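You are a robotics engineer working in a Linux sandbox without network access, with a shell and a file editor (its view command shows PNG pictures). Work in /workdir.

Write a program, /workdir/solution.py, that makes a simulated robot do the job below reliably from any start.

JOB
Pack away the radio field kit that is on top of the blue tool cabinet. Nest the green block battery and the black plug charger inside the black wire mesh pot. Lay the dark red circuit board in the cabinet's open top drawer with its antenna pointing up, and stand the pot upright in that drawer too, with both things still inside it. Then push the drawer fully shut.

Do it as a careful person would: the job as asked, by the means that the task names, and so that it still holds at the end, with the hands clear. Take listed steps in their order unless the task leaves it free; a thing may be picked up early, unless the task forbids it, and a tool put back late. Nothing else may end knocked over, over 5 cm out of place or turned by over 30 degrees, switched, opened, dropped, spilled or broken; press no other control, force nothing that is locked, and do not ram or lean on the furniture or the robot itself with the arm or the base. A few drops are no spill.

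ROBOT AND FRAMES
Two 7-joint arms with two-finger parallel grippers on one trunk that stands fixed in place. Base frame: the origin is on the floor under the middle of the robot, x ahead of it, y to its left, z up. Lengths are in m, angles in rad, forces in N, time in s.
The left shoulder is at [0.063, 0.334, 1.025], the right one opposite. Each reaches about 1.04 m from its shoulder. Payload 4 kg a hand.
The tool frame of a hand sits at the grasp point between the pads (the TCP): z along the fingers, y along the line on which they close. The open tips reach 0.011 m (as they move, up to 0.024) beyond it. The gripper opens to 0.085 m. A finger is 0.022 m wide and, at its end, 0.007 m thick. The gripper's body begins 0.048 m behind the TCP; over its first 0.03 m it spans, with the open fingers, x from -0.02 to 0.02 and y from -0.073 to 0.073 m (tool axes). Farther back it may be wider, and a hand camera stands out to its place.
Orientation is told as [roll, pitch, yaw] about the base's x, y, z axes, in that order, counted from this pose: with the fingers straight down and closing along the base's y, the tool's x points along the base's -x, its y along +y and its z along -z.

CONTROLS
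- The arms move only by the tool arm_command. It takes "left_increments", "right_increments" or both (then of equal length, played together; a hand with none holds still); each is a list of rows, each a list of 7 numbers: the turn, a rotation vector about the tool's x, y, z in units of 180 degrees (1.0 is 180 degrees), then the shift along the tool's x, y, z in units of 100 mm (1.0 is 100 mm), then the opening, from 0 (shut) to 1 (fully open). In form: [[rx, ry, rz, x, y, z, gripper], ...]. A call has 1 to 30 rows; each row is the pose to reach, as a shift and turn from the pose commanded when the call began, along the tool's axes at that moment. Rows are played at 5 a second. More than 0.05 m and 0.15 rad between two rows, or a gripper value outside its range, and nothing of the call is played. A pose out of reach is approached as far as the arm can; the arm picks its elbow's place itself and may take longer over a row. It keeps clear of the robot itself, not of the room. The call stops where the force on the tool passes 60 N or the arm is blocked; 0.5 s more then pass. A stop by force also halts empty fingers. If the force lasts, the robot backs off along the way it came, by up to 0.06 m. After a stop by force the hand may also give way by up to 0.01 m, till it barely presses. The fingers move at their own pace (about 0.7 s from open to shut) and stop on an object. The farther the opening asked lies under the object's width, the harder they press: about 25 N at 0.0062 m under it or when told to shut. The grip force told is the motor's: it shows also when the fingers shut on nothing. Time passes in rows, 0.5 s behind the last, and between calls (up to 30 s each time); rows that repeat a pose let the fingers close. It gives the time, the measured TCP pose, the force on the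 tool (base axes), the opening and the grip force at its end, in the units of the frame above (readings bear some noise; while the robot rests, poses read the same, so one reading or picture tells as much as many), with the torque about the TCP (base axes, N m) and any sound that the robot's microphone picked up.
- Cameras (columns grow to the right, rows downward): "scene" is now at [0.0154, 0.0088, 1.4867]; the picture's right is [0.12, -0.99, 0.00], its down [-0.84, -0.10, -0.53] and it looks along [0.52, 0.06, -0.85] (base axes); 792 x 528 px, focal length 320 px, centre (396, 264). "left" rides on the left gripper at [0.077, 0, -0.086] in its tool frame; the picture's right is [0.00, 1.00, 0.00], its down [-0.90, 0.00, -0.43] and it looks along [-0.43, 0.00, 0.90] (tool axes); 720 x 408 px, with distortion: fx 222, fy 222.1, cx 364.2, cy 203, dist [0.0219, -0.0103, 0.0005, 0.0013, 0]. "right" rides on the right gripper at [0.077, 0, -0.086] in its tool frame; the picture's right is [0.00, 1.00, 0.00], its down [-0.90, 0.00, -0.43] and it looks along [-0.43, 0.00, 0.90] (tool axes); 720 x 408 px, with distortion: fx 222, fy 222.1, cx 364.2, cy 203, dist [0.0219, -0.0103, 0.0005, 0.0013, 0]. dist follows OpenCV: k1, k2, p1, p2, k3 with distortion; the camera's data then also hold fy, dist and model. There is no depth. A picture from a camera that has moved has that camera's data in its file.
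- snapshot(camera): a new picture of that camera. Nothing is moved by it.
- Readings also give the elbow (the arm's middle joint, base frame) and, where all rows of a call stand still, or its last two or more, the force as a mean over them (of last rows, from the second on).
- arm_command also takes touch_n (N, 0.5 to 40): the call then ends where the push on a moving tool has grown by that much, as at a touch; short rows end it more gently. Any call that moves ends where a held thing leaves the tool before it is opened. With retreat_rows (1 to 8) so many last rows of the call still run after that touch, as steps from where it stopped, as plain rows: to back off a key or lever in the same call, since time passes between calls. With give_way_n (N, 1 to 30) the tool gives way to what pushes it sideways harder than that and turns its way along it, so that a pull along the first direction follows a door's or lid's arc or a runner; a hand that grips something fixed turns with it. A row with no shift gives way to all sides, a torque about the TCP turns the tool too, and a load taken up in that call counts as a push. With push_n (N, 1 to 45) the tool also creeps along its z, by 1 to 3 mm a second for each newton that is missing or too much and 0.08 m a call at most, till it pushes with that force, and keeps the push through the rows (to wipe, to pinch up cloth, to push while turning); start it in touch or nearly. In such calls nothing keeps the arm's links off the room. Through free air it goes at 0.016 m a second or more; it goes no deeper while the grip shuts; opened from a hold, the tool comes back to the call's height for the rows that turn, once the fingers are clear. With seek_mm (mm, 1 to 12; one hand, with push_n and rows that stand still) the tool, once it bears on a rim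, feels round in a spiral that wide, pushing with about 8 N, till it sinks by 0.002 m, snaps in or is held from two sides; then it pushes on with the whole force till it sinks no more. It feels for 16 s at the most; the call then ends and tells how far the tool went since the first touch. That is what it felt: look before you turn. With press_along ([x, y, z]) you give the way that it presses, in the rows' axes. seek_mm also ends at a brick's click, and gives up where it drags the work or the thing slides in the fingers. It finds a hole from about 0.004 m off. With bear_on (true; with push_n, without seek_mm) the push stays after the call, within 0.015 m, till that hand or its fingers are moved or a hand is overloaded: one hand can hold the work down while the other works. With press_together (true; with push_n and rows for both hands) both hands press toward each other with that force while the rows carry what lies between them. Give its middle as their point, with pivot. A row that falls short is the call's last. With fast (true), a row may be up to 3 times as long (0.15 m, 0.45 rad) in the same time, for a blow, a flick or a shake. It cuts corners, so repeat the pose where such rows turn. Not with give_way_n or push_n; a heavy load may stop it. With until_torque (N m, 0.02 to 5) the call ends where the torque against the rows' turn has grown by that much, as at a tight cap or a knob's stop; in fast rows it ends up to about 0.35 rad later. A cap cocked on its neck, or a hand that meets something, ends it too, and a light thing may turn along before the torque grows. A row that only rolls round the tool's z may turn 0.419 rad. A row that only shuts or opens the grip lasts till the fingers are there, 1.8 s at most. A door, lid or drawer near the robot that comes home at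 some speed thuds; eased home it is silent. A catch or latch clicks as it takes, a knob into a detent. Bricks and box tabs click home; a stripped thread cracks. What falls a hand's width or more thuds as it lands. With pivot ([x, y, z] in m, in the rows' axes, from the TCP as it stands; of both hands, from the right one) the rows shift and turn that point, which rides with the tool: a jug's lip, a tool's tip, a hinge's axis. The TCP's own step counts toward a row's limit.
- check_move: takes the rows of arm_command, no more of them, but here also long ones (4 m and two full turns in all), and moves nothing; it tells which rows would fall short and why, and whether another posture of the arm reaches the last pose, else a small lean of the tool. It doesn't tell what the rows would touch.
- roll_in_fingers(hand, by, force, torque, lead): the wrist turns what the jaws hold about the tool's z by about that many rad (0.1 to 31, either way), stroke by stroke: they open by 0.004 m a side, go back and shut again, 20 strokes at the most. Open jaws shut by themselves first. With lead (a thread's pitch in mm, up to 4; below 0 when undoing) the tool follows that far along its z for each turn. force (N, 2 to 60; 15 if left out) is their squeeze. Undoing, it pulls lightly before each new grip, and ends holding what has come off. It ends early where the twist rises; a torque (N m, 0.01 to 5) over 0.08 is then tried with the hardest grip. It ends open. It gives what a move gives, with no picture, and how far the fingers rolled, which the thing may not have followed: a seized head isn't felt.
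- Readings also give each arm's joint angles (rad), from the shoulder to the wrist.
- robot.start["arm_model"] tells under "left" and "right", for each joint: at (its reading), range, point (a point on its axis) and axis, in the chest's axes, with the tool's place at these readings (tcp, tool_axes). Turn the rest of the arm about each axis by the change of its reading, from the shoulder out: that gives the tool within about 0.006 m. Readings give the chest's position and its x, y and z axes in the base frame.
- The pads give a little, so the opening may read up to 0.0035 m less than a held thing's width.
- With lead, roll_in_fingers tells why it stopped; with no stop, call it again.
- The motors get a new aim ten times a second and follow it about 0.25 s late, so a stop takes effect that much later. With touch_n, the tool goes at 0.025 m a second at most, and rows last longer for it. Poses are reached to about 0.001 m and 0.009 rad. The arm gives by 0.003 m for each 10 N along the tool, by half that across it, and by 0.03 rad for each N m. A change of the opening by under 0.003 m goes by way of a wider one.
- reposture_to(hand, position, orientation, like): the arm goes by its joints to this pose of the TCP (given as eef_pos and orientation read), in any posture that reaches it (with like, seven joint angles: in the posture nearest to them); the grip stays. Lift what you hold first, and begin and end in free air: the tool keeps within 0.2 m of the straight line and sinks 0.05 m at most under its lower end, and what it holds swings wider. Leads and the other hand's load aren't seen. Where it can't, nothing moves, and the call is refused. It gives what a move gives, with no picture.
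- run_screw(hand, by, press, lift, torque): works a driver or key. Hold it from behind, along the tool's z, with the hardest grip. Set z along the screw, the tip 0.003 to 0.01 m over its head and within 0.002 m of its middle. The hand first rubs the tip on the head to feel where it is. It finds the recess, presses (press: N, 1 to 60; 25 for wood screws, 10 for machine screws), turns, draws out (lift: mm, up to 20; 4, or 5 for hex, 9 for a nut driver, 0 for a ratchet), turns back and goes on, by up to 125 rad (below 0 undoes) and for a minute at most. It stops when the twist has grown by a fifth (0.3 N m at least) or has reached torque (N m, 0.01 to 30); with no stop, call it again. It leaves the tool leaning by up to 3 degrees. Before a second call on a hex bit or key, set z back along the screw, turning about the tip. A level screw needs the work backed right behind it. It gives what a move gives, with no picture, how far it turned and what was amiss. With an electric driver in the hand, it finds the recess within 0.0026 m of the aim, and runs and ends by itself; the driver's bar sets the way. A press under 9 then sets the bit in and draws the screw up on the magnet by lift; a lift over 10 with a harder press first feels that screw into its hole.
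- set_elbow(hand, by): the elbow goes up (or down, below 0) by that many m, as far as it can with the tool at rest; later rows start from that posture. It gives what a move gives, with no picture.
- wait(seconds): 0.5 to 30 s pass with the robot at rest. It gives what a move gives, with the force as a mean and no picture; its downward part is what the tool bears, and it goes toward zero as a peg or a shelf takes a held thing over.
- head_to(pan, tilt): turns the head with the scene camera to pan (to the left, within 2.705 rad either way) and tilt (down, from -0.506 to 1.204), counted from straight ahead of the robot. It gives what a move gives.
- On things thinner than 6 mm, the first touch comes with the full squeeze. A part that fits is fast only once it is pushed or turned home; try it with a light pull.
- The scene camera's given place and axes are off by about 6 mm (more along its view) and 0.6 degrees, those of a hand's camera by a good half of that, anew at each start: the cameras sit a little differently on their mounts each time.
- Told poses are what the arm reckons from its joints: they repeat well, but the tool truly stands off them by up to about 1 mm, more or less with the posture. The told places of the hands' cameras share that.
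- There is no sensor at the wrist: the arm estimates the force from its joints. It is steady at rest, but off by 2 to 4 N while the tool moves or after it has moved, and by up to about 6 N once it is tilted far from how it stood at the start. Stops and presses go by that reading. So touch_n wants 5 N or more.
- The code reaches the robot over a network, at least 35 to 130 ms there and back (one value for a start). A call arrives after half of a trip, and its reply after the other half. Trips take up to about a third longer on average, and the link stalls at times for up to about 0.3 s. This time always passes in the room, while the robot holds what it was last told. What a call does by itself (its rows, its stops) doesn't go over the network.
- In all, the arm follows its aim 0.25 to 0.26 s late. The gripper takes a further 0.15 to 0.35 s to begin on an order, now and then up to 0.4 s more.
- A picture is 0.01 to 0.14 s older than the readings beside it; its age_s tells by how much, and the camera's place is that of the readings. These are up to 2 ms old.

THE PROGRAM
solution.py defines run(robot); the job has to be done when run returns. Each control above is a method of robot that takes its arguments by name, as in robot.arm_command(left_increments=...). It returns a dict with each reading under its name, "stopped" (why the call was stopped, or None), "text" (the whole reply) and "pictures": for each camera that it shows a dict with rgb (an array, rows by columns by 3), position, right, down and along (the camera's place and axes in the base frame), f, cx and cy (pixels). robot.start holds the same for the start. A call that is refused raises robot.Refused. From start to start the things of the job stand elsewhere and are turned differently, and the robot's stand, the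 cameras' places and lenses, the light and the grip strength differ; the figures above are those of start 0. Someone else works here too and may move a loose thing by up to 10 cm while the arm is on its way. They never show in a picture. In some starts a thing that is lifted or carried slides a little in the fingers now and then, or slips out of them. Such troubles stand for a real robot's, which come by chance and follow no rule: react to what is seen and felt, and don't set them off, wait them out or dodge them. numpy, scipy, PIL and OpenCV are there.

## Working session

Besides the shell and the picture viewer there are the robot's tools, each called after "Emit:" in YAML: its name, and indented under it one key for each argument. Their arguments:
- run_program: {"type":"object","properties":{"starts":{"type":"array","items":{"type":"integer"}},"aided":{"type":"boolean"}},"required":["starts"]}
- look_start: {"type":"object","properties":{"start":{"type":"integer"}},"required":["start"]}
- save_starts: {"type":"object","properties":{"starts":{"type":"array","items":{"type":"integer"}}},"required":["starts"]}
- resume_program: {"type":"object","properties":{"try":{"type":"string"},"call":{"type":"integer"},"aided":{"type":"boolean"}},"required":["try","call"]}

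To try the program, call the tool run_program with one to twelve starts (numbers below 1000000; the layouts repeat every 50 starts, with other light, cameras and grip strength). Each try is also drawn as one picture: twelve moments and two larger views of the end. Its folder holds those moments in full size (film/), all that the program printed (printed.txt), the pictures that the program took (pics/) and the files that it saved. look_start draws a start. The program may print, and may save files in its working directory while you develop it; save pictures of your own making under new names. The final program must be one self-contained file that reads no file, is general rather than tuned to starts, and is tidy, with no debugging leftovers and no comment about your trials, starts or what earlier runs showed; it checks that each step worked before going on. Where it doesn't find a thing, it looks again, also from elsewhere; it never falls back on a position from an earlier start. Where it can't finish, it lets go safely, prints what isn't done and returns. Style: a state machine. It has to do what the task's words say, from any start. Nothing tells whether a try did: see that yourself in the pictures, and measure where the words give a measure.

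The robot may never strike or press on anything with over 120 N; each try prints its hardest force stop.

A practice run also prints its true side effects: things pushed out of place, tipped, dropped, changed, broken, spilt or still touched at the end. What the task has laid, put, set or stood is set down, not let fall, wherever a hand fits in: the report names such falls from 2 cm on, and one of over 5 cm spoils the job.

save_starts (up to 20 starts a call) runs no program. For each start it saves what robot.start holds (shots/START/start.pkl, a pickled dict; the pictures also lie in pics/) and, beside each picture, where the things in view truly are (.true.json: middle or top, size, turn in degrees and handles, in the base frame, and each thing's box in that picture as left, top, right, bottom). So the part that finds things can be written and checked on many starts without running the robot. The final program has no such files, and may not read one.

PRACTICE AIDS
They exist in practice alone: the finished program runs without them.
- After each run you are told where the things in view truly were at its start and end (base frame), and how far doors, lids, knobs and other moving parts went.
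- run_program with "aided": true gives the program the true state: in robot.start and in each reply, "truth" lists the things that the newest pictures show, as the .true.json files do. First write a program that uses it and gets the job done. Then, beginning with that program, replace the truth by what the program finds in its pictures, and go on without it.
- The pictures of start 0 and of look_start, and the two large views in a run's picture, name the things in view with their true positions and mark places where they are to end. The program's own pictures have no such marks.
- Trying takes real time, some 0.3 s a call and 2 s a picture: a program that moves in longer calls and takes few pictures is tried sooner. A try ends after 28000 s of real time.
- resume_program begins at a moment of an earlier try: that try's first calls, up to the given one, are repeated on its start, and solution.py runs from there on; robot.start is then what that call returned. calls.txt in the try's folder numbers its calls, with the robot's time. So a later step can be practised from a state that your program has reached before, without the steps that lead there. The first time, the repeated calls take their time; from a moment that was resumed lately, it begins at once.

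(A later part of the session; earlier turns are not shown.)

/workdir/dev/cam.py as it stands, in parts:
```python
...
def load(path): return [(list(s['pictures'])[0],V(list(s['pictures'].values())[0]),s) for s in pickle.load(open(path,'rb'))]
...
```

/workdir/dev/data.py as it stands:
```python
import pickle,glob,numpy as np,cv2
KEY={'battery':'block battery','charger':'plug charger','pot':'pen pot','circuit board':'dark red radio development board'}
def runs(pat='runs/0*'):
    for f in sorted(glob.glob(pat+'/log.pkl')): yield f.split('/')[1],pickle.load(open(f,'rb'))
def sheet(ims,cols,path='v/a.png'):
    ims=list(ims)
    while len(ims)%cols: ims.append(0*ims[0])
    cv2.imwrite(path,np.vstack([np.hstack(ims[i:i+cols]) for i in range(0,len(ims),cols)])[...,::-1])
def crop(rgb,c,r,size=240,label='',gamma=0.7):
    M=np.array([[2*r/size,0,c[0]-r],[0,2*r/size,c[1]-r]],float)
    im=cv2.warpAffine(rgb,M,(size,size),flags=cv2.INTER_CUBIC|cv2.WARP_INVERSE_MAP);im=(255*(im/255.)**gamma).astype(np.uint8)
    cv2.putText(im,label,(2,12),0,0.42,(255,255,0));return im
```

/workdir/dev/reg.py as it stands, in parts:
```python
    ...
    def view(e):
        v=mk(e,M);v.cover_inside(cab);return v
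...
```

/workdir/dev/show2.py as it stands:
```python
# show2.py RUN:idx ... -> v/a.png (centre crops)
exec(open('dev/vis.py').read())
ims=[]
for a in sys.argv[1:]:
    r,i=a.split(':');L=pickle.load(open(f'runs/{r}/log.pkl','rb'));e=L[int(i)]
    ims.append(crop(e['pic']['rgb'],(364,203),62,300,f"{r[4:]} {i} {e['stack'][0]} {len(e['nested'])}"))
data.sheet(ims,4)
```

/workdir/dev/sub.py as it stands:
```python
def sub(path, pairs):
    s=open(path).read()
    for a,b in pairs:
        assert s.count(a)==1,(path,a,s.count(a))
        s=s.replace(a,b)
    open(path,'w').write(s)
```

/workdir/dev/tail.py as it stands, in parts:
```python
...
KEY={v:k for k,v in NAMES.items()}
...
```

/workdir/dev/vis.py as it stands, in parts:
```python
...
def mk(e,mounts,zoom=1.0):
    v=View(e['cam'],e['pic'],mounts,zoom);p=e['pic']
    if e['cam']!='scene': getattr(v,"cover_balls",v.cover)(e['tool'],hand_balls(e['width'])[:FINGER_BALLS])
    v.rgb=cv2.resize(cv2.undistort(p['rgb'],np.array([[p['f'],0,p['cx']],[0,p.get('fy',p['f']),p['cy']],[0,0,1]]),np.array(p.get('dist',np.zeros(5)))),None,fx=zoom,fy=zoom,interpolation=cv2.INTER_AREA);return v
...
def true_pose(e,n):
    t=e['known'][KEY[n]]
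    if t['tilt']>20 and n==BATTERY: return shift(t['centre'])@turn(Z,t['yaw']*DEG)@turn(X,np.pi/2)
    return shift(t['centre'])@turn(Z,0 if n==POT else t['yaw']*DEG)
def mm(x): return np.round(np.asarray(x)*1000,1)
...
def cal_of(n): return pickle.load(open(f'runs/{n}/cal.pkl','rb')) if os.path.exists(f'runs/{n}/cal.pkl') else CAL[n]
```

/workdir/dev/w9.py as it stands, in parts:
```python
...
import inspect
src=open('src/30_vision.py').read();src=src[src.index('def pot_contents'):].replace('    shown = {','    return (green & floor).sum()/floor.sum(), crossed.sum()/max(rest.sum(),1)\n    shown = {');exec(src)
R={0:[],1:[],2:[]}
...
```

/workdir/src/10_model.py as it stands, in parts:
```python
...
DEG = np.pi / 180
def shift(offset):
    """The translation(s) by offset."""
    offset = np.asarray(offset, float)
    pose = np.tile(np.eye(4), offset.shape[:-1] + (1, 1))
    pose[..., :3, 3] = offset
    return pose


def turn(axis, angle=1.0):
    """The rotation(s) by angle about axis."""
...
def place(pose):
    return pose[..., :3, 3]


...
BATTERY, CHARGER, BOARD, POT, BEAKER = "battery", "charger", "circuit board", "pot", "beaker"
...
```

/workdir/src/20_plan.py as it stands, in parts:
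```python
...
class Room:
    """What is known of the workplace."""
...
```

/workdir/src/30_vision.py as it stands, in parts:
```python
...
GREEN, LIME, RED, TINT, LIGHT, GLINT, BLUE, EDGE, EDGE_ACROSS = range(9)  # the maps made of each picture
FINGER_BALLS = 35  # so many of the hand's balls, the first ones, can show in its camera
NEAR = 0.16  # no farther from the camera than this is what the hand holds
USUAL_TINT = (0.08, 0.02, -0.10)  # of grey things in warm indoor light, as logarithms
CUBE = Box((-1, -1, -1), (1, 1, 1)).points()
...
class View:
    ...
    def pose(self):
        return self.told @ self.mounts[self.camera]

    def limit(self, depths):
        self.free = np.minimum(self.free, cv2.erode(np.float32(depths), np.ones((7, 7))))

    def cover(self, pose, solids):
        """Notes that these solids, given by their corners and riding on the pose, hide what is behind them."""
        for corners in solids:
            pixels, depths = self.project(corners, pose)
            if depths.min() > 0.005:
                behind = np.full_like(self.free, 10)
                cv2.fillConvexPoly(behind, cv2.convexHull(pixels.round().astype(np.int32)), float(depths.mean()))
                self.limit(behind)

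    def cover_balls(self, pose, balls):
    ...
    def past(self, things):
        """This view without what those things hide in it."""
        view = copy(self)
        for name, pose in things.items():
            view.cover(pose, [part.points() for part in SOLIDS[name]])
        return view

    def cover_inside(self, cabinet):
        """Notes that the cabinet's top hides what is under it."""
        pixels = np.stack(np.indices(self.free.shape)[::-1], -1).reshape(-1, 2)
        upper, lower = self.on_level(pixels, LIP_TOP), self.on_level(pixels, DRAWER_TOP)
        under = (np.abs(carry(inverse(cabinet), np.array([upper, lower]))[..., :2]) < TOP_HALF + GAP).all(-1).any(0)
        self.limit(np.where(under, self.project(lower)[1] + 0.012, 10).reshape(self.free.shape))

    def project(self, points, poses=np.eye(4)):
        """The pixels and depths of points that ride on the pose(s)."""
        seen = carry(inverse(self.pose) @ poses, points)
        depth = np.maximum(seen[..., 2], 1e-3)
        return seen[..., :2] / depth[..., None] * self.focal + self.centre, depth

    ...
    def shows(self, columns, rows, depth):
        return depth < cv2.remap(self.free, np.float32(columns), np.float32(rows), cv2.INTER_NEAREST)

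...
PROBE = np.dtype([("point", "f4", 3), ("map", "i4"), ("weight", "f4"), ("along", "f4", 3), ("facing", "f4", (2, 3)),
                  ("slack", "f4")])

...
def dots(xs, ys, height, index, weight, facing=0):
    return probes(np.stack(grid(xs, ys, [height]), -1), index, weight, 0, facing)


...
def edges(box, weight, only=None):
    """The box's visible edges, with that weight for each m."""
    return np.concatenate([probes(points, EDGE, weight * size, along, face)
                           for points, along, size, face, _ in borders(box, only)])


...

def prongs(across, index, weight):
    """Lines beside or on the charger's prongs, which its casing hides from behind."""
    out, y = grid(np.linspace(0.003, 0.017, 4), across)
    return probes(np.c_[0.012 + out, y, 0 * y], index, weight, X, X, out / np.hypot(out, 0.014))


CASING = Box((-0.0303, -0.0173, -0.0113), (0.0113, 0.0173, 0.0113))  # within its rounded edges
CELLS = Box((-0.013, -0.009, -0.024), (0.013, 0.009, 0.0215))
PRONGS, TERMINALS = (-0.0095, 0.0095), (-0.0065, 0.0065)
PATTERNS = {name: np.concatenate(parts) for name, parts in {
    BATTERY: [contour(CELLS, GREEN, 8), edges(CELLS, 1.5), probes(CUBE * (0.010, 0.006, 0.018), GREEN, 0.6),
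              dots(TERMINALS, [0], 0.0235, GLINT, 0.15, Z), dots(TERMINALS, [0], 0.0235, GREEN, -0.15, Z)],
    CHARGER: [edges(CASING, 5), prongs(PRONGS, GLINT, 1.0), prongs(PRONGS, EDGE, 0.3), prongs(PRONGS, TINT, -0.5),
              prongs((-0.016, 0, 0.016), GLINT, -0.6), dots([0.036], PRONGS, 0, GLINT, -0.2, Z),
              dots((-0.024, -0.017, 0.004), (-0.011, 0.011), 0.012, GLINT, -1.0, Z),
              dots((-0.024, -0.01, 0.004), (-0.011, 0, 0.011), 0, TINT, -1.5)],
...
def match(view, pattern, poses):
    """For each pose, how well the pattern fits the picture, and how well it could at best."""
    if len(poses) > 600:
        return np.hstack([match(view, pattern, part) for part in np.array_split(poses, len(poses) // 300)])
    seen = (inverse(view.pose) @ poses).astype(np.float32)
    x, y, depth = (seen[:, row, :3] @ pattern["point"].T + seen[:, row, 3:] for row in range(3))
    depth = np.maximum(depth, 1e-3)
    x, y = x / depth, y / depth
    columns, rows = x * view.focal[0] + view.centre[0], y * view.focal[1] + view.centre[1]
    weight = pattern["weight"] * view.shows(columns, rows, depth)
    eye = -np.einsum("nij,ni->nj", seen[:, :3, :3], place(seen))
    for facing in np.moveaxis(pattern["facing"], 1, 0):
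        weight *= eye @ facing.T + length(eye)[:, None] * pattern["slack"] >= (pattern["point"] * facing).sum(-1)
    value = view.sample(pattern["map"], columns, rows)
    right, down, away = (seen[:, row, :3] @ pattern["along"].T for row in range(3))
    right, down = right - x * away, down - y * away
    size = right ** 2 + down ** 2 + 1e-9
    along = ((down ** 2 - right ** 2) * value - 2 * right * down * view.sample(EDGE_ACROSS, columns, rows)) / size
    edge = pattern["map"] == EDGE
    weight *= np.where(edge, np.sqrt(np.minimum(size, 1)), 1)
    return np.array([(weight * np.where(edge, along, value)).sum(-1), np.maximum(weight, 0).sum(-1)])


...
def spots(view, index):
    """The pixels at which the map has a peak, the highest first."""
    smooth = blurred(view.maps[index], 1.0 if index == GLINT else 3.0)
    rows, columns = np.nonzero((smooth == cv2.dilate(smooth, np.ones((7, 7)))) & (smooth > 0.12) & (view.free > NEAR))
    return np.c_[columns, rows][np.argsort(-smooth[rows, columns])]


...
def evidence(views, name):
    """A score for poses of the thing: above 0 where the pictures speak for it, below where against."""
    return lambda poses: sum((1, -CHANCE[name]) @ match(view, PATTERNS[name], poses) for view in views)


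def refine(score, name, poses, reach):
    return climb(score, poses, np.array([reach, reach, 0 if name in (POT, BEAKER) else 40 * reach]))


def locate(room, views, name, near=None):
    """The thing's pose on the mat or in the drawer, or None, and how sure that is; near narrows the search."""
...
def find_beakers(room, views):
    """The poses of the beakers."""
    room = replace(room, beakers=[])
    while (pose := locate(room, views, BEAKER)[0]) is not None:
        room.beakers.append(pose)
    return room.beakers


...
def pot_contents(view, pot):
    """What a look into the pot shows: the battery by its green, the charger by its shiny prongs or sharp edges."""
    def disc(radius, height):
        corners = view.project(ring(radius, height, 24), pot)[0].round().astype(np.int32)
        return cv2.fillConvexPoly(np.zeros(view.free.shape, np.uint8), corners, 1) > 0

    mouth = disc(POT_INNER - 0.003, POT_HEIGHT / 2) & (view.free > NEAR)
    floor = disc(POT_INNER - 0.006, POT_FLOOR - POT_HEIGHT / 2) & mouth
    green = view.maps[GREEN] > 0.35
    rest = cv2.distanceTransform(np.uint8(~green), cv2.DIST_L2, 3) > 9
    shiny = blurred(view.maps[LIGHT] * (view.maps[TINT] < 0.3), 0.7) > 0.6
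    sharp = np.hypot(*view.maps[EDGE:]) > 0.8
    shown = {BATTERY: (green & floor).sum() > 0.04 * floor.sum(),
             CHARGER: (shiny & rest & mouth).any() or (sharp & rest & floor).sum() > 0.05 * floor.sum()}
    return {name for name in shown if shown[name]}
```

```bash
cd /workdir && cat dev/tail.py dev/drop.py dev/w17.py dev/w14.py dev/w19.py dev/vis.py dev/sub.py; ls runs | tail -30
```

```text
# ---- practice only
import pickle,time
NAMES={'block battery':BATTERY,'plug charger':CHARGER,'pen pot':POT,'dark red radio development board':BOARD}
KEY={v:k for k,v in NAMES.items()}
LOG=[];CALLS=[];KNOWN={};JOB=[];TRACE=[];FULL=[]
_call=Link.call
def call(self,control,**a):
    r=_call(self,control,**a);j=JOB[0]
    now={t['name']:t for t in r.get('truth',[])};KNOWN.update(now)
    CALLS.append((control,{k:v for k,v in a.items() if 'incr' not in k},{k:v for k,v in r.items() if k not in('pictures','truth')},TRACE[-1]))
    if control=='snapshot':
        cam=a['camera'];e=dict(cam=cam,pic=dict(r['pictures'][cam]),truth=now,known=dict(KNOWN),stack=[TRACE[-1]]*2,nested=set(j.room.nested),clock=self.readings['clock'],call=len(CALLS),things=dict(j.room.things))
        if cam!='scene':
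            e.update(tool=j.arms[cam].pose,width=j.arms[cam].width,holding=j.holding)
            if j.plan: e.update(name=j.plan.grasp.name,hold=j.plan.grasp.hold)
        LOG.append(e)
    elif r['stopped'] and 'touch_n' not in a: print('  STOP',len(CALLS),r['stopped'][:0])
    return r
Link.call=call
_locate=locate
def locate(room,views,name,near=None):
    p,s=_locate(room,views,name,near)
    if name!=BEAKER:
        t=KNOWN.get(KEY[name]);err=np.nan if p is None or not t else 1000*length(place(p)-t['centre'])
        FULL.append(f'locate {len(LOG)-1} {name} n{len(views)} s{s:.2f} e{err:.1f}')
        if (s<SURE or err>5) and name not in room.nested: print('  ',FULL[-1])
    return p,s
_left=has_left
def has_left(view,name,pose):
    s,b=match(view,PATTERNS[name],refine(evidence([view],name),name,pose[None],0.004)[0])[:,0];FULL.append(f'fit {len(LOG)-1} {name} {s/max(b,1e-6):.2f} b{b:.1f}')
    r=_left(view,name,pose)
    pass
    return r
_drawer=find_drawer
def find_drawer(views,cabinet):
    r=_drawer(views,cabinet);FULL.append(f'drawer {r}');return r
for st in State:
    if st is not State.DONE:
        def wrap_(n,f):
            def g(self):
                TRACE.append(n);t=time.process_time();c=len(CALLS)
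                try: return f(self)
                finally:
                    p=self.plan
                    FULL.append(f'{n} calls {c}-{len(CALLS)} t{self.link.readings["clock"]:.0f} cpu{time.process_time()-t:.0f} '+(f'{p.grasp.name} {p.grasp.side} {p.goal.__name__} c{p.grasp.cost:.0f}>{p.cost:.0f} w{self.arm.width:.4f}' if p else ''))
            return g
        setattr(Job,st.name.lower(),wrap_(st.name.lower(),getattr(Job,st.name.lower())))
def run(robot):
    j=Job(robot);JOB.append(j)
    try: j.run()
    finally:
        print('steps',len(TRACE),'pics',len(LOG),[f for f in FULL if f.startswith('drawer')][-1:])
        open('trace.txt','w').write('\n'.join(FULL)+'\n')
        pickle.dump(CALLS,open('calls.pkl','wb'));pickle.dump(LOG,open('log.pkl','wb'))
        pickle.dump((j.room.cabinet,j.mounts),open('cal.pkl','wb'))

import os
_carry=Job.carry;DROPPED=set()
rnd=lambda:int.from_bytes(os.urandom(2))/65536
def carry_(self):
    name=self.plan.grasp.name
    if name in DROP and name not in DROPPED:
        DROPPED.add(name)
        lift,*onward=self.plan.legs
        self.arm.move(lift,LIFTING);way=paced(np.concatenate(onward),(0.003,0.02))
        x=place(inverse(self.room.cabinet)@way@self.plan.grasp.hold)
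        k=max(int(rnd()*len(way)),1)
        if name in (BOARD,POT) and self.plan.goal is drawer_places: k=max(np.argmax(x[:,0]<-0.18-0.04*rnd()),1)
        self.arm.move(way[:k+1],LOADED)
        print('  TEST drop',name,np.round(x[k],3));self.arm.grip(self.arm.width+0.025);self.holding=False
        raise Trouble('test drop')
    return _carry(self)
Job.carry=carry_
_stock=Job.take_stock
def stock_(self):
    if DROPPED: print('  ',*[f"{NAMES[k][:3]} {np.round(1000*(t['centre']-place(self.room.cabinet))).astype(int)} {t['tilt']}" for k,t in KNOWN.items() if k in NAMES])
    return _stock(self)
Job.take_stock=stock_
MOST_TROUBLES=8
# w17.py RUN:i ... : survey locate of the charger, crops of the found place in each view
exec(open('dev/vis.py').read())
ims=[]
for a in sys.argv[1:]:
    n,i=a.split(':');i=int(i);L=pickle.load(open(f'runs/{n}/log.pkl','rb'));cab,M=cal_of(n);k=4 if i==1 else 6
    vs=[mk(x,M) for x in L[i:i+k]];[v.cover_inside(cab) for v in vs]
    room=Room(cab,0.2)
    for name in (BOARD,POT): room.things[name]=locate(room,vs,name)[0]
    room.beakers=find_beakers(room,vs)
    p,s=locate(room,vs,BATTERY)
    if p is not None: room.things[BATTERY]=p
    p,s=locate(room,vs,CHARGER)
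    print(a,round(s,2),mm(place(p)-place(cab)),'things',{k[:4]:mm(place(x)-place(cab)) for k,x in room.things.items()},[mm(place(b)-place(cab)) for b in room.beakers])
    if i==1:
        p=true_pose(L[i+k-1],CHARGER);print(mm(place(p)-place(cab)));p=refine(evidence(vs,CHARGER),CHARGER,p[None],0.004)[0][0]
    for v in vs:
        m=match(v.past(room.things),PATTERNS[CHARGER],p[None])[:,0];px=v.project(place(p)[None])[0][0]
        ims.append(crop(v.rgb,px,40,200,f'{m[0]:.2f}/{m[1]:.2f}'))
    ims+=[0*ims[0]]*(6-k)
data.sheet(ims,6)
# re-run locate on logged pictures: w14.py RUN name idx...
exec(open('dev/vis.py').read())
n=sys.argv[1];name={'b':BATTERY,'c':CHARGER,'p':POT,'d':BOARD}[sys.argv[2]]
L=pickle.load(open(f'runs/{n}/log.pkl','rb'));cab,M=cal_of(n)
for a in sys.argv[3:]:
    ii=[int(x) for x in a.split(',')];vs=[mk(L[i],M) for i in ii]
    for v in vs: v.cover_inside(cab)
    room=Room(cab,0.2);t=L[ii[-1]]['known'][KEY[name]];t0=time.time()
    p,s=locate(room,vs,name,near=None if len(ii)>1 else np.array(t['centre']))
    print(a,round(s,2),p is not None and (mm(place(p)-t['centre']),round(np.degrees(np.arccos(min(1,np.abs(p[2,:3]).max()))),1),t['tilt'],has_left(vs[-1],name,p)),round(time.time()-t0,1))
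exec(open('dev/vis.py').read())
for n in ('027_start1034','027_start1038'):
    L=pickle.load(open(f'runs/{n}/log.pkl','rb'));cab,M=cal_of(n);e=L[-1]
    room=Room(cab,0.2,things={k:true_pose(e,k) for k in (BOARD,POT)});room.things[BOARD][2,3]=0.858
    G=grasps(room,BOARD);print(n,len(G),mm(place(room.things[BOARD])-place(cab)))
    seen=set()
    for g in G:
        k=(g.side,round(g.width,3),round(place(inverse(g.hold))[1],2))
        if k not in seen: seen.add(k);print('  ',k,round(g.cost,1),len(drawer_places(room,g)),bool(delivery(room,g,drawer_places)),mm(clearance(room.obstacles(g.side,without=[BOARD]),g.pose,g.balls())))
    tools,sq,w,c=grasp_choices(BOARD,room.things[BOARD])
    for j,part in enumerate(np.split(np.arange(len(w)),4)):
        cl=clearance(room.obstacles('right',without=[BOARD]),tools[part],hand_balls(w[part[0]]));print('   grip',j,mm(cl.max()),np.isfinite(strain('right',tools[part])).sum())
import sys,pickle,time,os
sys.path.insert(0,'dev')
for f in ('10_model','20_plan','30_vision'): exec(compile(open(f"{os.environ.get('SRC','src')}/{f}.py").read(),f,'exec'))
import data
from data import runs,crop,KEY
def mk(e,mounts,zoom=1.0):
    v=View(e['cam'],e['pic'],mounts,zoom);p=e['pic']
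    if e['cam']!='scene': getattr(v,"cover_balls",v.cover)(e['tool'],hand_balls(e['width'])[:FINGER_BALLS])
    v.rgb=cv2.resize(cv2.undistort(p['rgb'],np.array([[p['f'],0,p['cx']],[0,p.get('fy',p['f']),p['cy']],[0,0,1]]),np.array(p.get('dist',np.zeros(5)))),None,fx=zoom,fy=zoom,interpolation=cv2.INTER_AREA);return v
def fresh(): return {c:np.eye(4) for c in ('scene','left','right')}
def trueC(L):
    o=L[0]['known']['top tool cabinet drawer inside']['top'];return np.array([o[0]+0.21,o[1],0])
def true_pose(e,n):
    t=e['known'][KEY[n]]
    if t['tilt']>20 and n==BATTERY: return shift(t['centre'])@turn(Z,t['yaw']*DEG)@turn(X,np.pi/2)
    return shift(t['centre'])@turn(Z,0 if n==POT else t['yaw']*DEG)
def mm(x): return np.round(np.asarray(x)*1000,1)
CAL=pickle.load(open('dev/cal.pkl','rb'))
def yawerr(n,P,T):
    if n==POT: return 0
    a=np.degrees(np.arctan2(*(inverse(T)@P)[1::-1,0]))
    return round((a+90)%180-90 if n==BATTERY else a)

import os
def cal_of(n): return pickle.load(open(f'runs/{n}/cal.pkl','rb')) if os.path.exists(f'runs/{n}/cal.pkl') else CAL[n]
def sub(path, pairs):
    s=open(path).read()
    for a,b in pairs:
        assert s.count(a)==1,(path,a,s.count(a))
        s=s.replace(a,b)
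    open(path,'w').write(s)
019_start1031
020_start1031
021_start1031
022_start1008
023_start1019
024_start1027
025_start1032
025_start1033
025_start1034
025_start1035
025_start1037
025_start1038
025_start1039
025_start2009
025_start2012
025_start2017
025_start2022
025_start2023
026_start1033
026_start1034
026_start1035
026_start1037
026_start1038
026_start2022
027_start1033
027_start1034
027_start1035
027_start1037
027_start1038
027_start2022
```

```bash
cd /workdir && cat runs/027_start2022/printed.txt; cat runs/027_start2022/trace.txt | sed -n 1,200p | cut -c1-140 | grep -v '^fit'; cat dev/show.py
```

```text
  TEST drop pot [-0.165 -0.019  0.939]
CARRY: test drop
   bat [-65  68 874] 0 pot [-146    1  899] 0 cha [-109  239  862] 0 cir [-142 -200  858] 0
  STOP 72 
CARRY: the left arm did not get through: stopped in row 8 (left hand): the held thing left the tool; the commanded pose is now the measured one
   bat [-83  67 874] 0 pot [-146    1  899] 0 cha [-109  239  862] 0 cir [-142 -200  858] 0
The battery is in the pot.
  TEST drop charger [-0.124  0.103  1.   ]
CARRY: test drop
   bat [-152    3  863] 90 pot [-146   -2  899] 0 cha [-140   70  881] 90 cir [-142 -200  858] 0
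   locate 32 charger n6 s0.06 e308.1
   locate 34 charger n1 s0.06 e310.5
   locate 35 charger n1 s0.13 e309.9
GRASP: the fingers did not get the charger
   bat [-152    3  863] 90 pot [-146   -2  899] 0 cha [-140   70  881] 90 cir [-142 -200  858] 0
   locate 42 charger n6 s0.10 e308.6
   locate 44 charger n1 s0.09 e309.9
   locate 46 charger n1 s0.05 e221.9
   locate 47 charger n1 s0.09 e309.8
The charger has been moved.
   locate 48 charger n1 s0.10 e309.0
GRASP: the fingers did not get the charger
SURVEY: there is no way to a place to look from
SURVEY: there is no way to a place to look from
SURVEY: there is no way to a place to look from
SURVEY: there is no way to a place to look from
Not done: the charger is not in the pot; the circuit board is not in the drawer; the pot is not in the drawer; the drawer is not shut.
steps 57 pics 50 ['drawer 0.20000000000000018']
begin calls 0-4 t17 cpu0 
survey calls 4-22 t44 cpu1 
drawer 0.20000000000000018
measure calls 22-22 t44 cpu0 
locate 4 circuit board n4 s0.25 e1.3
locate 4 pot n4 s0.40 e0.6
locate 4 battery n4 s0.21 e1.2
locate 4 charger n4 s0.33 e0.8
take_stock calls 22-22 t44 cpu7 
choose calls 22-22 t44 cpu5 pot left top_places c1>5 w0.0851
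locate 5 pot n1 s0.24 e1.3
inspect calls 22-25 t60 cpu1 pot left top_places c1>5 w0.0851
reach calls 25-28 t64 cpu0 pot left top_places c1>5 w0.0281
grasp calls 28-31 t70 cpu0 pot left top_places c1>5 w0.0063
recover calls 35-35 t76 cpu0 pot left top_places c1>5 w0.0307
survey calls 35-61 t115 cpu3 pot left top_places c1>5 w0.0851
locate 12 circuit board n6 s0.26 e0.8
locate 12 pot n6 s0.34 e1.1
locate 12 battery n6 s0.20 e1.1
locate 12 charger n6 s0.37 e0.9
take_stock calls 61-61 t115 cpu13 pot left top_places c1>5 w0.0851
choose calls 61-61 t115 cpu2 battery left nestings c8>7 w0.0851
locate 13 battery n1 s0.21 e1.3
inspect calls 61-65 t134 cpu1 battery left nestings c9>7 w0.0851
reach calls 65-68 t138 cpu0 battery left nestings c9>7 w0.0343
grasp calls 68-71 t144 cpu0 battery left nestings c9>7 w0.0185
recover calls 72-75 t151 cpu0 battery left nestings c9>7 w0.0000
survey calls 75-101 t190 cpu3 battery left nestings c9>7 w0.0851
locate 20 circuit board n6 s0.25 e1.3
locate 20 pot n6 s0.38 e0.9
locate 20 battery n6 s0.21 e1.1
locate 20 charger n6 s0.26 e0.5
take_stock calls 101-101 t190 cpu13 battery left nestings c9>7 w0.0851
choose calls 101-101 t190 cpu2 battery left nestings c3>8 w0.0851
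locate 21 battery n1 s0.23 e0.5
inspect calls 101-104 t208 cpu2 battery left nestings c5>8 w0.0851
reach calls 104-107 t213 cpu0 battery left nestings c5>8 w0.0502
grasp calls 107-110 t219 cpu0 battery left nestings c5>8 w0.0264
carry calls 110-112 t226 cpu0 battery left nestings c5>8 w0.0264
aim calls 112-113 t226 cpu0 battery left nestings c5>8 w0.0264
nest calls 113-118 t238 cpu0 battery left nestings c5>8 w0.0314
locate 24 pot n1 s0.20 e1.0
check calls 118-121 t241 cpu1 battery left nestings c5>8 w0.0851
choose calls 121-121 t241 cpu5 charger left nestings c2>10 w0.0851
locate 25 charger n1 s0.30 e1.6
inspect calls 121-124 t250 cpu2 charger left nestings c2>10 w0.0851
reach calls 124-127 t254 cpu0 charger left nestings c2>10 w0.0604
grasp calls 127-130 t260 cpu0 charger left nestings c2>10 w0.0373
recover calls 134-134 t269 cpu0 charger left nestings c2>10 w0.0624
survey calls 134-165 t312 cpu3 charger left nestings c2>10 w0.0851
locate 32 circuit board n6 s0.26 e1.4
locate 32 pot n6 s0.34 e0.6
locate 32 battery n6 s0.00 enan
locate 32 charger n6 s0.06 e308.1
locate 33 pot n1 s0.26 e1.6
take_stock calls 165-168 t327 cpu12 charger left nestings c2>10 w0.0851
choose calls 168-168 t327 cpu7 charger right top_places c10>7 w0.0851
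locate 34 charger n1 s0.06 e310.5
locate 35 charger n1 s0.13 e309.9
inspect calls 168-180 t357 cpu3 charger right top_places c10>7 w0.0851
reach calls 180-184 t364 cpu0 charger right top_places c10>7 w0.0604
grasp calls 184-190 t377 cpu0 charger right top_places c10>7 w0.0601
recover calls 190-191 t379 cpu0 charger right top_places c10>7 w0.0601
survey calls 191-215 t412 cpu3 charger right top_places c10>7 w0.0851
locate 42 circuit board n6 s0.25 e0.6
locate 42 pot n6 s0.35 e1.1
locate 42 battery n6 s0.00 enan
locate 42 charger n6 s0.10 e308.6
locate 43 pot n1 s0.24 e1.1
take_stock calls 215-218 t427 cpu13 charger right top_places c10>7 w0.0851
choose calls 218-218 t427 cpu7 charger right top_places c12>7 w0.0851
locate 44 charger n1 s0.09 e309.9
inspect calls 218-225 t446 cpu2 charger right top_places c4>6 w0.0848
reach calls 225-228 t451 cpu0 charger right top_places c4>6 w0.0479
locate 46 charger n1 s0.05 e221.9
locate 47 charger n1 s0.09 e309.8
look_again calls 228-234 t459 cpu1 charger right top_places c4>6 w0.0851
choose calls 234-234 t459 cpu6 charger right top_places c14>7 w0.0851
locate 48 charger n1 s0.10 e309.0
inspect calls 234-237 t470 cpu1 charger right top_places c13>7 w0.0851
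reach calls 237-240 t473 cpu0 charger right top_places c13>7 w0.0601
grasp calls 240-246 t486 cpu0 charger right top_places c13>7 w0.0601
recover calls 246-247 t490 cpu0 charger right top_places c13>7 w0.0601
survey calls 247-247 t490 cpu0 charger right top_places c13>7 w0.0601
recover calls 247-248 t492 cpu0 charger right top_places c13>7 w0.0601
survey calls 248-248 t492 cpu0 charger right top_places c13>7 w0.0601
recover calls 248-249 t494 cpu0 charger right top_places c13>7 w0.0601
survey calls 249-249 t494 cpu0 charger right top_places c13>7 w0.0601
recover calls 249-250 t495 cpu0 charger right top_places c13>7 w0.0601
survey calls 250-250 t495 cpu0 charger right top_places c13>7 w0.0601
give_up calls 250-252 t503 cpu0 charger right top_places c13>7 w0.0601
# show.py RUN idx[:zoom]...  -> v/a.png
exec(open('dev/vis.py').read())
L=pickle.load(open(f'runs/{sys.argv[1]}/log.pkl','rb'));ims=[]
for a in sys.argv[2:]:
    i,*z=a.split(':');e=L[int(i)];im=cv2.resize(e['pic']['rgb'],(720,408));z=float(z[0]) if z else 1
    M=np.array([[1/z,0,360-360/z],[0,1/z,204-204/z]]);im=cv2.warpAffine(im,M,(720,408),flags=cv2.INTER_CUBIC|cv2.WARP_INVERSE_MAP)
    im=(255*(im/255.)**0.75).astype(np.uint8);cv2.putText(im,f"{i} {e['stack'][0]}",(5,20),0,0.6,(255,255,0),1);ims.append(im)
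data.sheet(ims,2)
```

```bash
cd /workdir && cat > dev/w20.py <<'E'
exec(open('dev/vis.py').read())
n,i=sys.argv[1].split(':');i=int(i);L=pickle.load(open(f'runs/{n}/log.pkl','rb'));cab,M=cal_of(n);k=6
vs=[mk(x,M) for x in L[i:i+k]];[v.cover_inside(cab) for v in vs]
room=Room(cab,0.2)
for name in (BOARD,POT): room.things[name]=locate(room,vs,name)[0]
room.beakers=find_beakers(room,vs)
t=L[i+k-1]['known'][KEY[CHARGER]];print(t)
ps=[v.past(room.things) for v in vs]
cand=shift(t['centre'])@turn(Z,np.arange(0,360,10)*DEG)@turn(Y,-90*DEG)
P,S=refine(evidence(ps,CHARGER),CHARGER,cand,0.004);print(S[:3],mm(place(P[0])-t['centre']))
P0,S0=refine(evidence(vs,CHARGER),CHARGER,cand,0.004);print('nomask',S0[:3],mm(place(P0[0])-t['centre']))
p=P0[0];ims=[]
q,s=locate(room,vs,CHARGER);print(s,mm(place(q)-place(cab)),evidence(ps,CHARGER)(q[None]),q[:3,:3].round(2))
for pp in (p,q):
  for v,w in zip(vs,ps):
    m=match(w,PATTERNS[CHARGER],pp[None])[:,0];m0=match(v,PATTERNS[CHARGER],pp[None])[:,0];px=v.project(place(pp)[None])[0][0]
    ims.append(crop((255*(v.rgb/255.)**.6).astype(np.uint8),px,40,260,f'{m[0]:.2f}/{m[1]:.2f} {m0[0]:.2f}/{m0[1]:.2f}'))
data.sheet(ims,6)
E
python3 dev/w20.py 027_start2022:27
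```

```text
{'name': 'plug charger', 'centre': [0.784, 0.029, 0.881], 'size': [0.062, 0.036, 0.024], 'yaw': -166.0, 'tilt': 90, 'foot_top_z': [0.85, 0.912]}
[-0.67251959 -0.8039336  -0.90444224] [ 1.5 -1.5  0. ]
nomask [-1.04790045 -1.23847748 -1.27740847] [-1.6 -2.5  0. ]
0.059501674874486044 [-198.5 -232.4  862. ] [0.80940345] [[ 0.23 -0.97  0.  ]
 [ 0.97  0.23  0.  ]
 [ 0.    0.    1.  ]]
```

View /workdir/v/a.png

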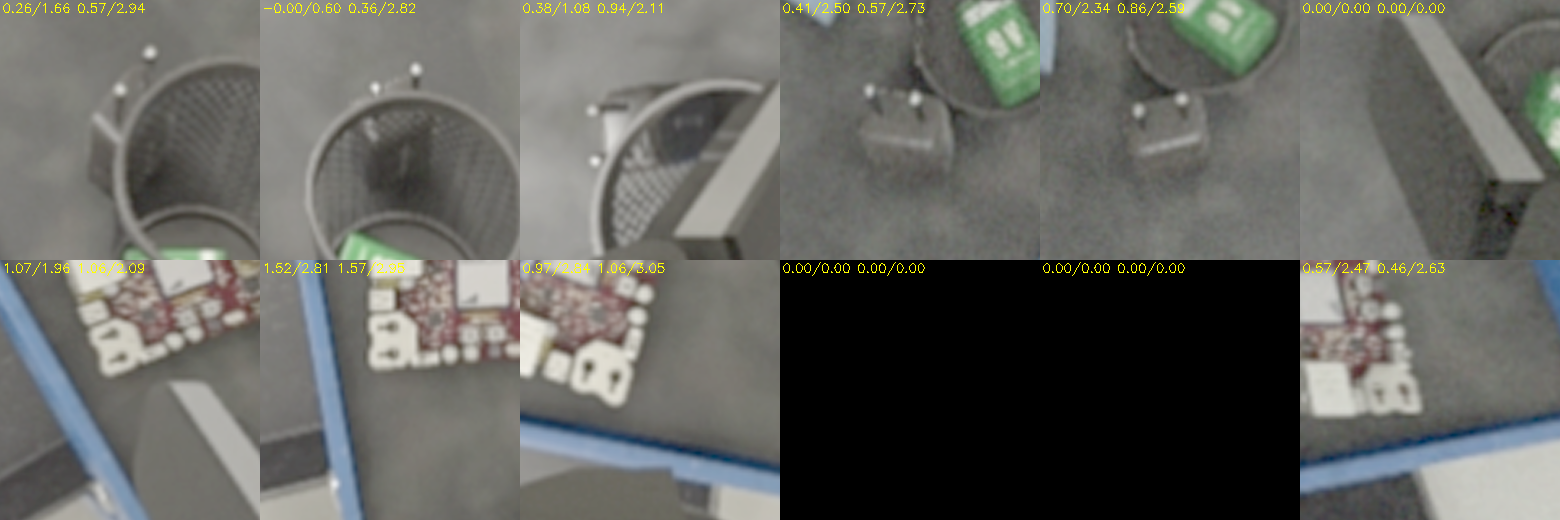

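```bash
cd /workdir && cat dev/reg.py dev/regcmp.py; nproc; cat > dev/w21.py <<'E'
import pickle,glob,numpy as np,collections
for f in sorted(glob.glob('runs/*/log.pkl')):
    try: L=pickle.load(open(f,'rb'))
    except Exception as e: continue
    out=collections.defaultdict(list)
    for i,e in enumerate(L):
        t=e.get('known',{}).get('plug charger')
        if t and not e.get('holding') and t['tilt']>20 and 'charger' not in e.get('nested',()):
            p=e['known'].get('pen pot')
            if p and np.hypot(*(np.array(p['centre'])-t['centre'])[:2])<0.04: continue
            out[(tuple(t['centre']),t['tilt'])].append(i)
    for k,v in out.items(): print(f.split('/')[1],k,v)
E
python3 dev/w21.py
```

```text
# reg.py OUT [pattern]: locate on all logged surveys and inspects (SRC=dir to choose sources)
exec(open('dev/vis.py').read())
cv2.setNumThreads(1);R=[]
for n,L in runs(sys.argv[2] if len(sys.argv)>2 else 'runs/0[12]*'):
    if n<'015' or '019'<=n<'025': continue
    cab,M=cal_of(n)
    def view(e):
        v=mk(e,M);v.cover_inside(cab);return v
    def err(p,e,name): 
        t=e['known'].get(KEY[name]);return 1e3 if p is None or not t else float(1000*length(place(p)-t['centre']))
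    i=1;cloth=None;beakers=[]
    while i<min(len(L),45):
        e=L[i]
        if e['stack'][0]=='survey':
            k=4 if i==1 else 6
            if any(x['stack'][0]!='survey' for x in L[i:i+k]) or i+k>len(L): i+=1;continue
            vs=[view(x) for x in L[i:i+k]];e=L[i+k-1]
            if i==1: cloth=find_cloth(vs,cab)
            room=Room(cab,0.2,cloth=cloth)
            for name in (BOARD,POT,BEAKER,BATTERY,CHARGER):
                if name==BEAKER:
                    beakers=room.beakers=find_beakers(room,vs)
                    B=place(cab)+[(-.026,.2,.898),(.114,.2,.898)]
                    R.append((n,i,'survey',name,len(beakers),max([1000*length(B-place(b)).min() for b in beakers],default=0),False));continue
                p,s=locate(room,vs,name)
                if p is not None: room.things[name]=p
                t=e['known'];inpot=name in(BATTERY,CHARGER) and KEY[name] in t and length((np.array(t[KEY[name]]['centre'])-t[KEY[POT]]['centre'])[:2])<0.04
                R.append((n,i,'survey',name,float(s),err(p,e,name),bool(inpot or name in e['nested'])))
            i+=k;continue
        if e['stack'][0] in('inspect','look_again') and e['things']:
            v=view(e);name=min(e['things'],key=lambda k:length(v.project(place(e['things'][k])[None])[0][0]-v.centre))
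            room=Room(cab,0.2,things=dict(e['things']),cloth=cloth,beakers=beakers)
            p,s=locate(room,[v],name,near=place(e['things'][name]));R.append((n,i,'close',name,float(s),err(p,e,name),False))
        i+=1
    pickle.dump(R,open(sys.argv[1],'wb'))
import pickle,sys,numpy as np
for f in sys.argv[1:]:
    R=pickle.load(open(f,'rb'));print('==',f,len(R))
    for kind in ('survey','close'):
        for name in ('battery','charger','circuit board','pot'):
            r=[x for x in R if x[2]==kind and x[3]==name and not x[6]]
            s=np.array([x[4] for x in r]);e=np.array([x[5] for x in r])
            print(kind,name[:7],len(r),'s',np.percentile(s,[0,5,50]).round(2),'e',np.percentile(e,[50,95]).round(1),[(x[0][:3]+'_'+x[0][9:],x[1],round(x[4],2),round(x[5])) for x in r if x[4]<0.08 or x[5]>5][:7])
    print('nested false',[(x[0][:3]+'_'+x[0][9:],x[1],x[3],round(x[4],2)) for x in R if x[6] and x[4]>0],sum(x[6] for x in R))
    print('beakers',[(x[0][:3]+'_'+x[0][9:],x[1],x[4],round(x[5])) for x in R if x[3]=='beaker' and (x[4]!=2 or x[5]>5)])
2
027_start2022 ((0.784, 0.029, 0.881), 90) [27, 28, 29, 30, 31, 32, 33, 34, 35, 36, 37, 38, 39, 40, 41, 42, 43, 44, 45, 46, 47, 48, 49]
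```

```bash
cd /workdir && cp -r src dev/src_027 && python3 - <<'E'
import sys;sys.path.insert(0,'dev')
from sub import sub
sub('src/30_vision.py',[
('''NEAR = 0.16  # no farther from the camera than this is what the hand holds
''',''),
('''        """Notes that these solids, given by their corners and riding on the pose, hide what is behind them."""
        for corners in solids:
            pixels, depths = self.project(corners, pose)
            if depths.min() > 0.005:
                behind = np.full_like(self.free, 10)
                cv2.fillConvexPoly(behind, cv2.convexHull(pixels.round().astype(np.int32)), float(depths.mean()))
                self.limit(behind)
''','''        """Leaves out the pixels of these solids, which are given by their corners and ride on the pose."""
        rest = np.full_like(self.free, 10)
        for corners in solids:
            pixels, depths = self.project(corners, pose)
            if depths.min() > 0.005:
                cv2.fillConvexPoly(rest, cv2.convexHull(pixels.round().astype(np.int32)), 0)
        self.limit(rest)
'''),
('"""This view without what those things hide in it."""','"""This view without those things."""'),
('(smooth > 0.12) & (view.free > NEAR))','(smooth > 0.12) & (view.free > 0))'),
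('POT_HEIGHT / 2) & (view.free > NEAR)','POT_HEIGHT / 2) & (view.free > 0)'),
('''                  ("slack", "f4")])''','''                  ("slack", "f4"), ("stance", "i4")])'''),
('''def prongs(across, index, weight):''','''def in_stance(stance, *parts):
    """The probes, counting only while the thing's x axis is upright (STANDING) or level (LYING)."""
    found = np.concatenate(parts)
    found["stance"] = stance
    return found


def prongs(across, index, weight):'''),
('''PRONGS, TERMINALS = (-0.0095, 0.0095), (-0.0065, 0.0065)
''','''PRONGS, TERMINALS = (-0.0095, 0.0095), (-0.0065, 0.0065)
STANDING, LYING = 1, -1
'''),
('''    CHARGER: [edges(CASING, 5), prongs(PRONGS, GLINT, 1.0), prongs(PRONGS, EDGE, 0.3), prongs(PRONGS, TINT, -0.5),
              prongs((-0.016, 0, 0.016), GLINT, -0.6), dots([0.036], PRONGS, 0, GLINT, -0.2, Z),
''','''    CHARGER: [edges(CASING, 5), prongs(PRONGS, EDGE, 0.3), prongs(PRONGS, TINT, -0.5),
              in_stance(LYING, prongs(PRONGS, GLINT, 1.0), prongs((-0.016, 0, 0.016), GLINT, -0.6),
                        dots([0.036], PRONGS, 0, GLINT, -0.2, Z)),
              in_stance(STANDING, dots([0.030], PRONGS, 0, GLINT, 1.2), dots([0.030], (-0.016, 0, 0.016), 0, GLINT, -0.6),
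                        *[dots([0.030], PRONGS, z, GLINT, -0.4) for z in (-0.006, 0.006)]),
'''),
('''    weight = pattern["weight"] * view.shows(columns, rows, depth)
''','''    weight = pattern["weight"] * view.shows(columns, rows, depth) * (pattern["stance"] * (poses[:, 2, :1] - 0.5) >= 0)
'''),
])
E
python3 dev/w20.py 027_start2022:27; python3 dev/w20.py 027_start2022:37; python3 dev/w14.py 027_start2022 c 33 43
```

```text
{'name': 'plug charger', 'centre': [0.784, 0.029, 0.881], 'size': [0.062, 0.036, 0.024], 'yaw': -166.0, 'tilt': 90, 'foot_top_z': [0.85, 0.912]}
[2.00801547 1.99454773 1.92733701] [-0.3  0.1  0. ]
nomask [1.74596506 1.73615268 1.68223468] [-1.2 -0.5  0. ]
0.19269137608461281 [-141.1   69.4  881. ] [2.00196436] [[-0.   -0.94  0.34]
 [ 0.   -0.34 -0.94]
 [ 1.    0.    0.  ]]
{'name': 'plug charger', 'centre': [0.784, 0.029, 0.881], 'size': [0.062, 0.036, 0.024], 'yaw': -166.0, 'tilt': 90, 'foot_top_z': [0.85, 0.912]}
[1.82598615 1.81675727 1.62789931] [-0.7 -1.4  0. ]
nomask [1.95575201 1.9238544  1.88187746] [-0.8 -0.5  0. ]
0.1681373598452199 [-141.1   68.2  881. ] [1.82260207] [[-0.   -0.92  0.39]
 [ 0.   -0.39 -0.92]
 [ 1.    0.    0.  ]]
33 0.13 (array([-0.9, -1.9,  0. ]), np.float64(0.0), 90, np.False_) 0.3
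43 0.12 (array([-1.1, -1. ,  0. ]), np.float64(0.0), 90, np.False_) 0.4
```

View /workdir/v/a.png

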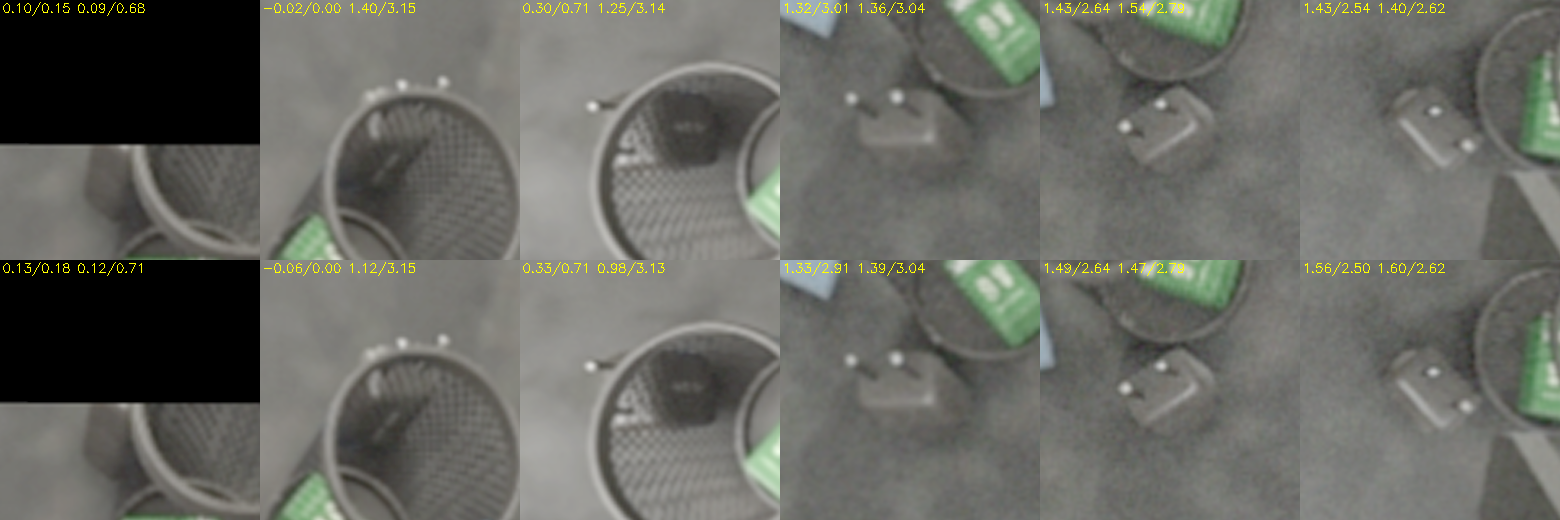

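```bash
cd /workdir && ls -lt dev/*.pkl /tmp/*.pkl 2>/dev/null | head; rm -rf /tmp/srcA; cp -r src /tmp/srcA; (SRC=/tmp/srcA OMP_NUM_THREADS=1 nohup python3 dev/reg.py dev/reg_e.pkl > /tmp/reg_e.log 2>&1 &) ; for s in 1034 1038; do cat runs/027_start$s/printed.txt; done; python3 dev/show2.py 027_start1034:-3 027_start1034:-5 027_start1038:-3 027_start1038:-5
```

```text
-rw-r--r-- 1 agent agent     31263 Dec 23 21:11 dev/reg_old.pkl
-rw-r--r-- 1 agent agent     31263 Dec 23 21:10 dev/reg_new.pkl
-rw-r--r-- 1 agent agent 210021990 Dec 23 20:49 dev/pots.pkl
-rw-r--r-- 1 agent agent     12801 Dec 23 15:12 dev/cal.pkl
  TEST drop battery [-0.153 -0.011  1.011]
CARRY: test drop
   bat [-149  -18  867] 90 pot [-145  -13  899] 0 cha [ 22  75 862] 0 cir [-163 -227  858] 0
   locate 12 battery n6 s0.00 enan
  TEST drop charger [-1.260e-01 -1.000e-03  1.006e+00]
CARRY: test drop
   bat [-155  -14  867] 90 pot [-155  -13  899] 0 cha [-154  -10  892] 180 cir [-163 -227  858] 0
   locate 21 charger n6 s0.00 enan
  TEST drop circuit board [-0.192 -0.212  0.908]
CARRY: test drop
   bat [-155  -14  867] 90 pot [-155  -13  899] 0 cha [-154  -10  892] 180 cir [-186 -213  859] 2
CHOOSE: the circuit board cannot be reached
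   bat [-155  -14  867] 90 pot [-155  -13  899] 0 cha [-154  -10  892] 180 cir [-186 -213  859] 2
CHOOSE: the circuit board cannot be reached
   bat [-155  -14  867] 90 pot [-155  -13  899] 0 cha [-154  -10  892] 180 cir [-186 -213  859] 2
CHOOSE: the circuit board cannot be reached
   bat [-155  -14  867] 90 pot [-155  -13  899] 0 cha [-154  -10  892] 180 cir [-186 -213  859] 2
CHOOSE: the circuit board cannot be reached
   bat [-155  -14  867] 90 pot [-155  -13  899] 0 cha [-154  -10  892] 180 cir [-186 -213  859] 2
CHOOSE: the circuit board cannot be reached
   bat [-155  -14  867] 90 pot [-155  -13  899] 0 cha [-154  -10  892] 180 cir [-186 -213  859] 2
CHOOSE: the circuit board cannot be reached
Not done: the circuit board is not in the drawer; the pot is not in the drawer; the drawer is not shut.
steps 49 pics 62 ['drawer 0.20050000000000018']
  TEST drop battery [-0.048  0.036  0.996]
CARRY: test drop
   bat [-21  87 859] 90 pot [-138   -5  899] 0 cha [-94 287 862] 0 cir [-155 -229  858] 0
The battery is in the pot.
  TEST drop charger [-0.11   0.195  1.004]
CARRY: test drop
   bat [-134    3  863] 90 pot [-138   -4  899] 0 cha [-152  208  862] 0 cir [-155 -229  858] 0
The charger is in the pot.
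  TEST drop circuit board [-0.193 -0.209  0.908]
CARRY: test drop
   bat [-136    1  863] 90 pot [-137   -6  899] 0 cha [-129    1  900] 42 cir [-202 -216  860] 2
CHOOSE: the circuit board cannot be reached
   bat [-136    1  863] 90 pot [-137   -6  899] 0 cha [-129    1  900] 42 cir [-202 -216  860] 2
CHOOSE: the circuit board cannot be reached
   bat [-136    1  863] 90 pot [-137   -6  899] 0 cha [-129    1  900] 42 cir [-202 -216  860] 2
CHOOSE: the circuit board cannot be reached
   bat [-136    1  863] 90 pot [-137   -6  899] 0 cha [-129    1  900] 42 cir [-202 -216  860] 2
CHOOSE: the circuit board cannot be reached
   bat [-136    1  863] 90 pot [-137   -6  899] 0 cha [-129    1  900] 42 cir [-202 -216  860] 2
CHOOSE: the circuit board cannot be reached
   bat [-136    1  863] 90 pot [-137   -6  899] 0 cha [-129    1  900] 42 cir [-202 -216  860] 2
CHOOSE: the circuit board cannot be reached
Not done: the circuit board is not in the drawer; the pot is not in the drawer; the drawer is not shut.
steps 71 pics 73 ['drawer 0.20050000000000018']
```

View /workdir/v/a.png

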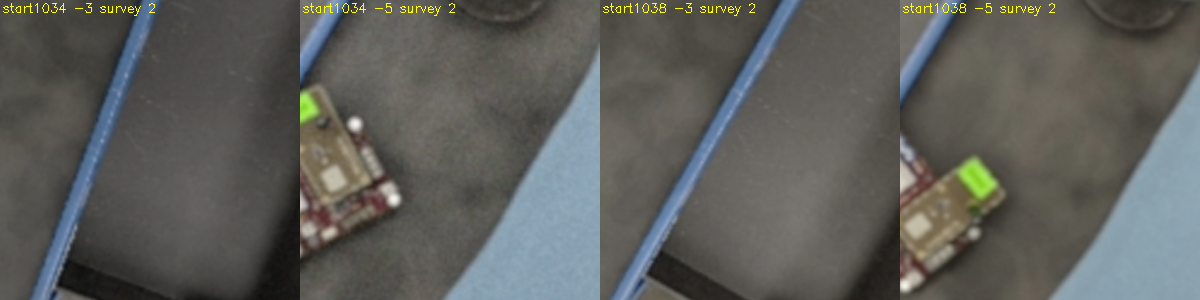

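```bash
cd /workdir && python3 - <<'E'
exec(open('dev/vis.py').read())
ims=[]
for n in ('027_start1034','027_start1038'):
    L=pickle.load(open(f'runs/{n}/log.pkl','rb'));cab,M=cal_of(n)
    for i in (-6,-5,-4):
        e=L[i];v=mk(e,M);p=true_pose(e,BOARD);px=v.project(place(p)[None])[0][0]
        ims.append(crop(v.rgb,px,75,420,n))
    print(e['known'][KEY[BOARD]])
data.sheet(ims,3)
E
python3 dev/w19.py
```

```text
{'name': 'dark red radio development board', 'centre': [0.589, -0.302, 0.859], 'size': [0.061, 0.116, 0.016], 'yaw': 147.0, 'tilt': 2, 'foot_top_z': [0.85, 0.869]}
{'name': 'dark red radio development board', 'centre': [0.574, -0.255, 0.86], 'size': [0.061, 0.116, 0.016], 'yaw': 68.0, 'tilt': 2, 'foot_top_z': [0.85, 0.869]}
027_start1034 0 [-186.  -212.9  858. ]
   grip 0 2.3 32
   grip 1 3.9 27
   grip 2 -3.6 34
   grip 3 2.2 34
027_start1038 0 [-202.4 -216.   858. ]
   grip 0 1.3 24
   grip 1 3.2 34
   grip 2 0.7 25
   grip 3 -0.0 27
```

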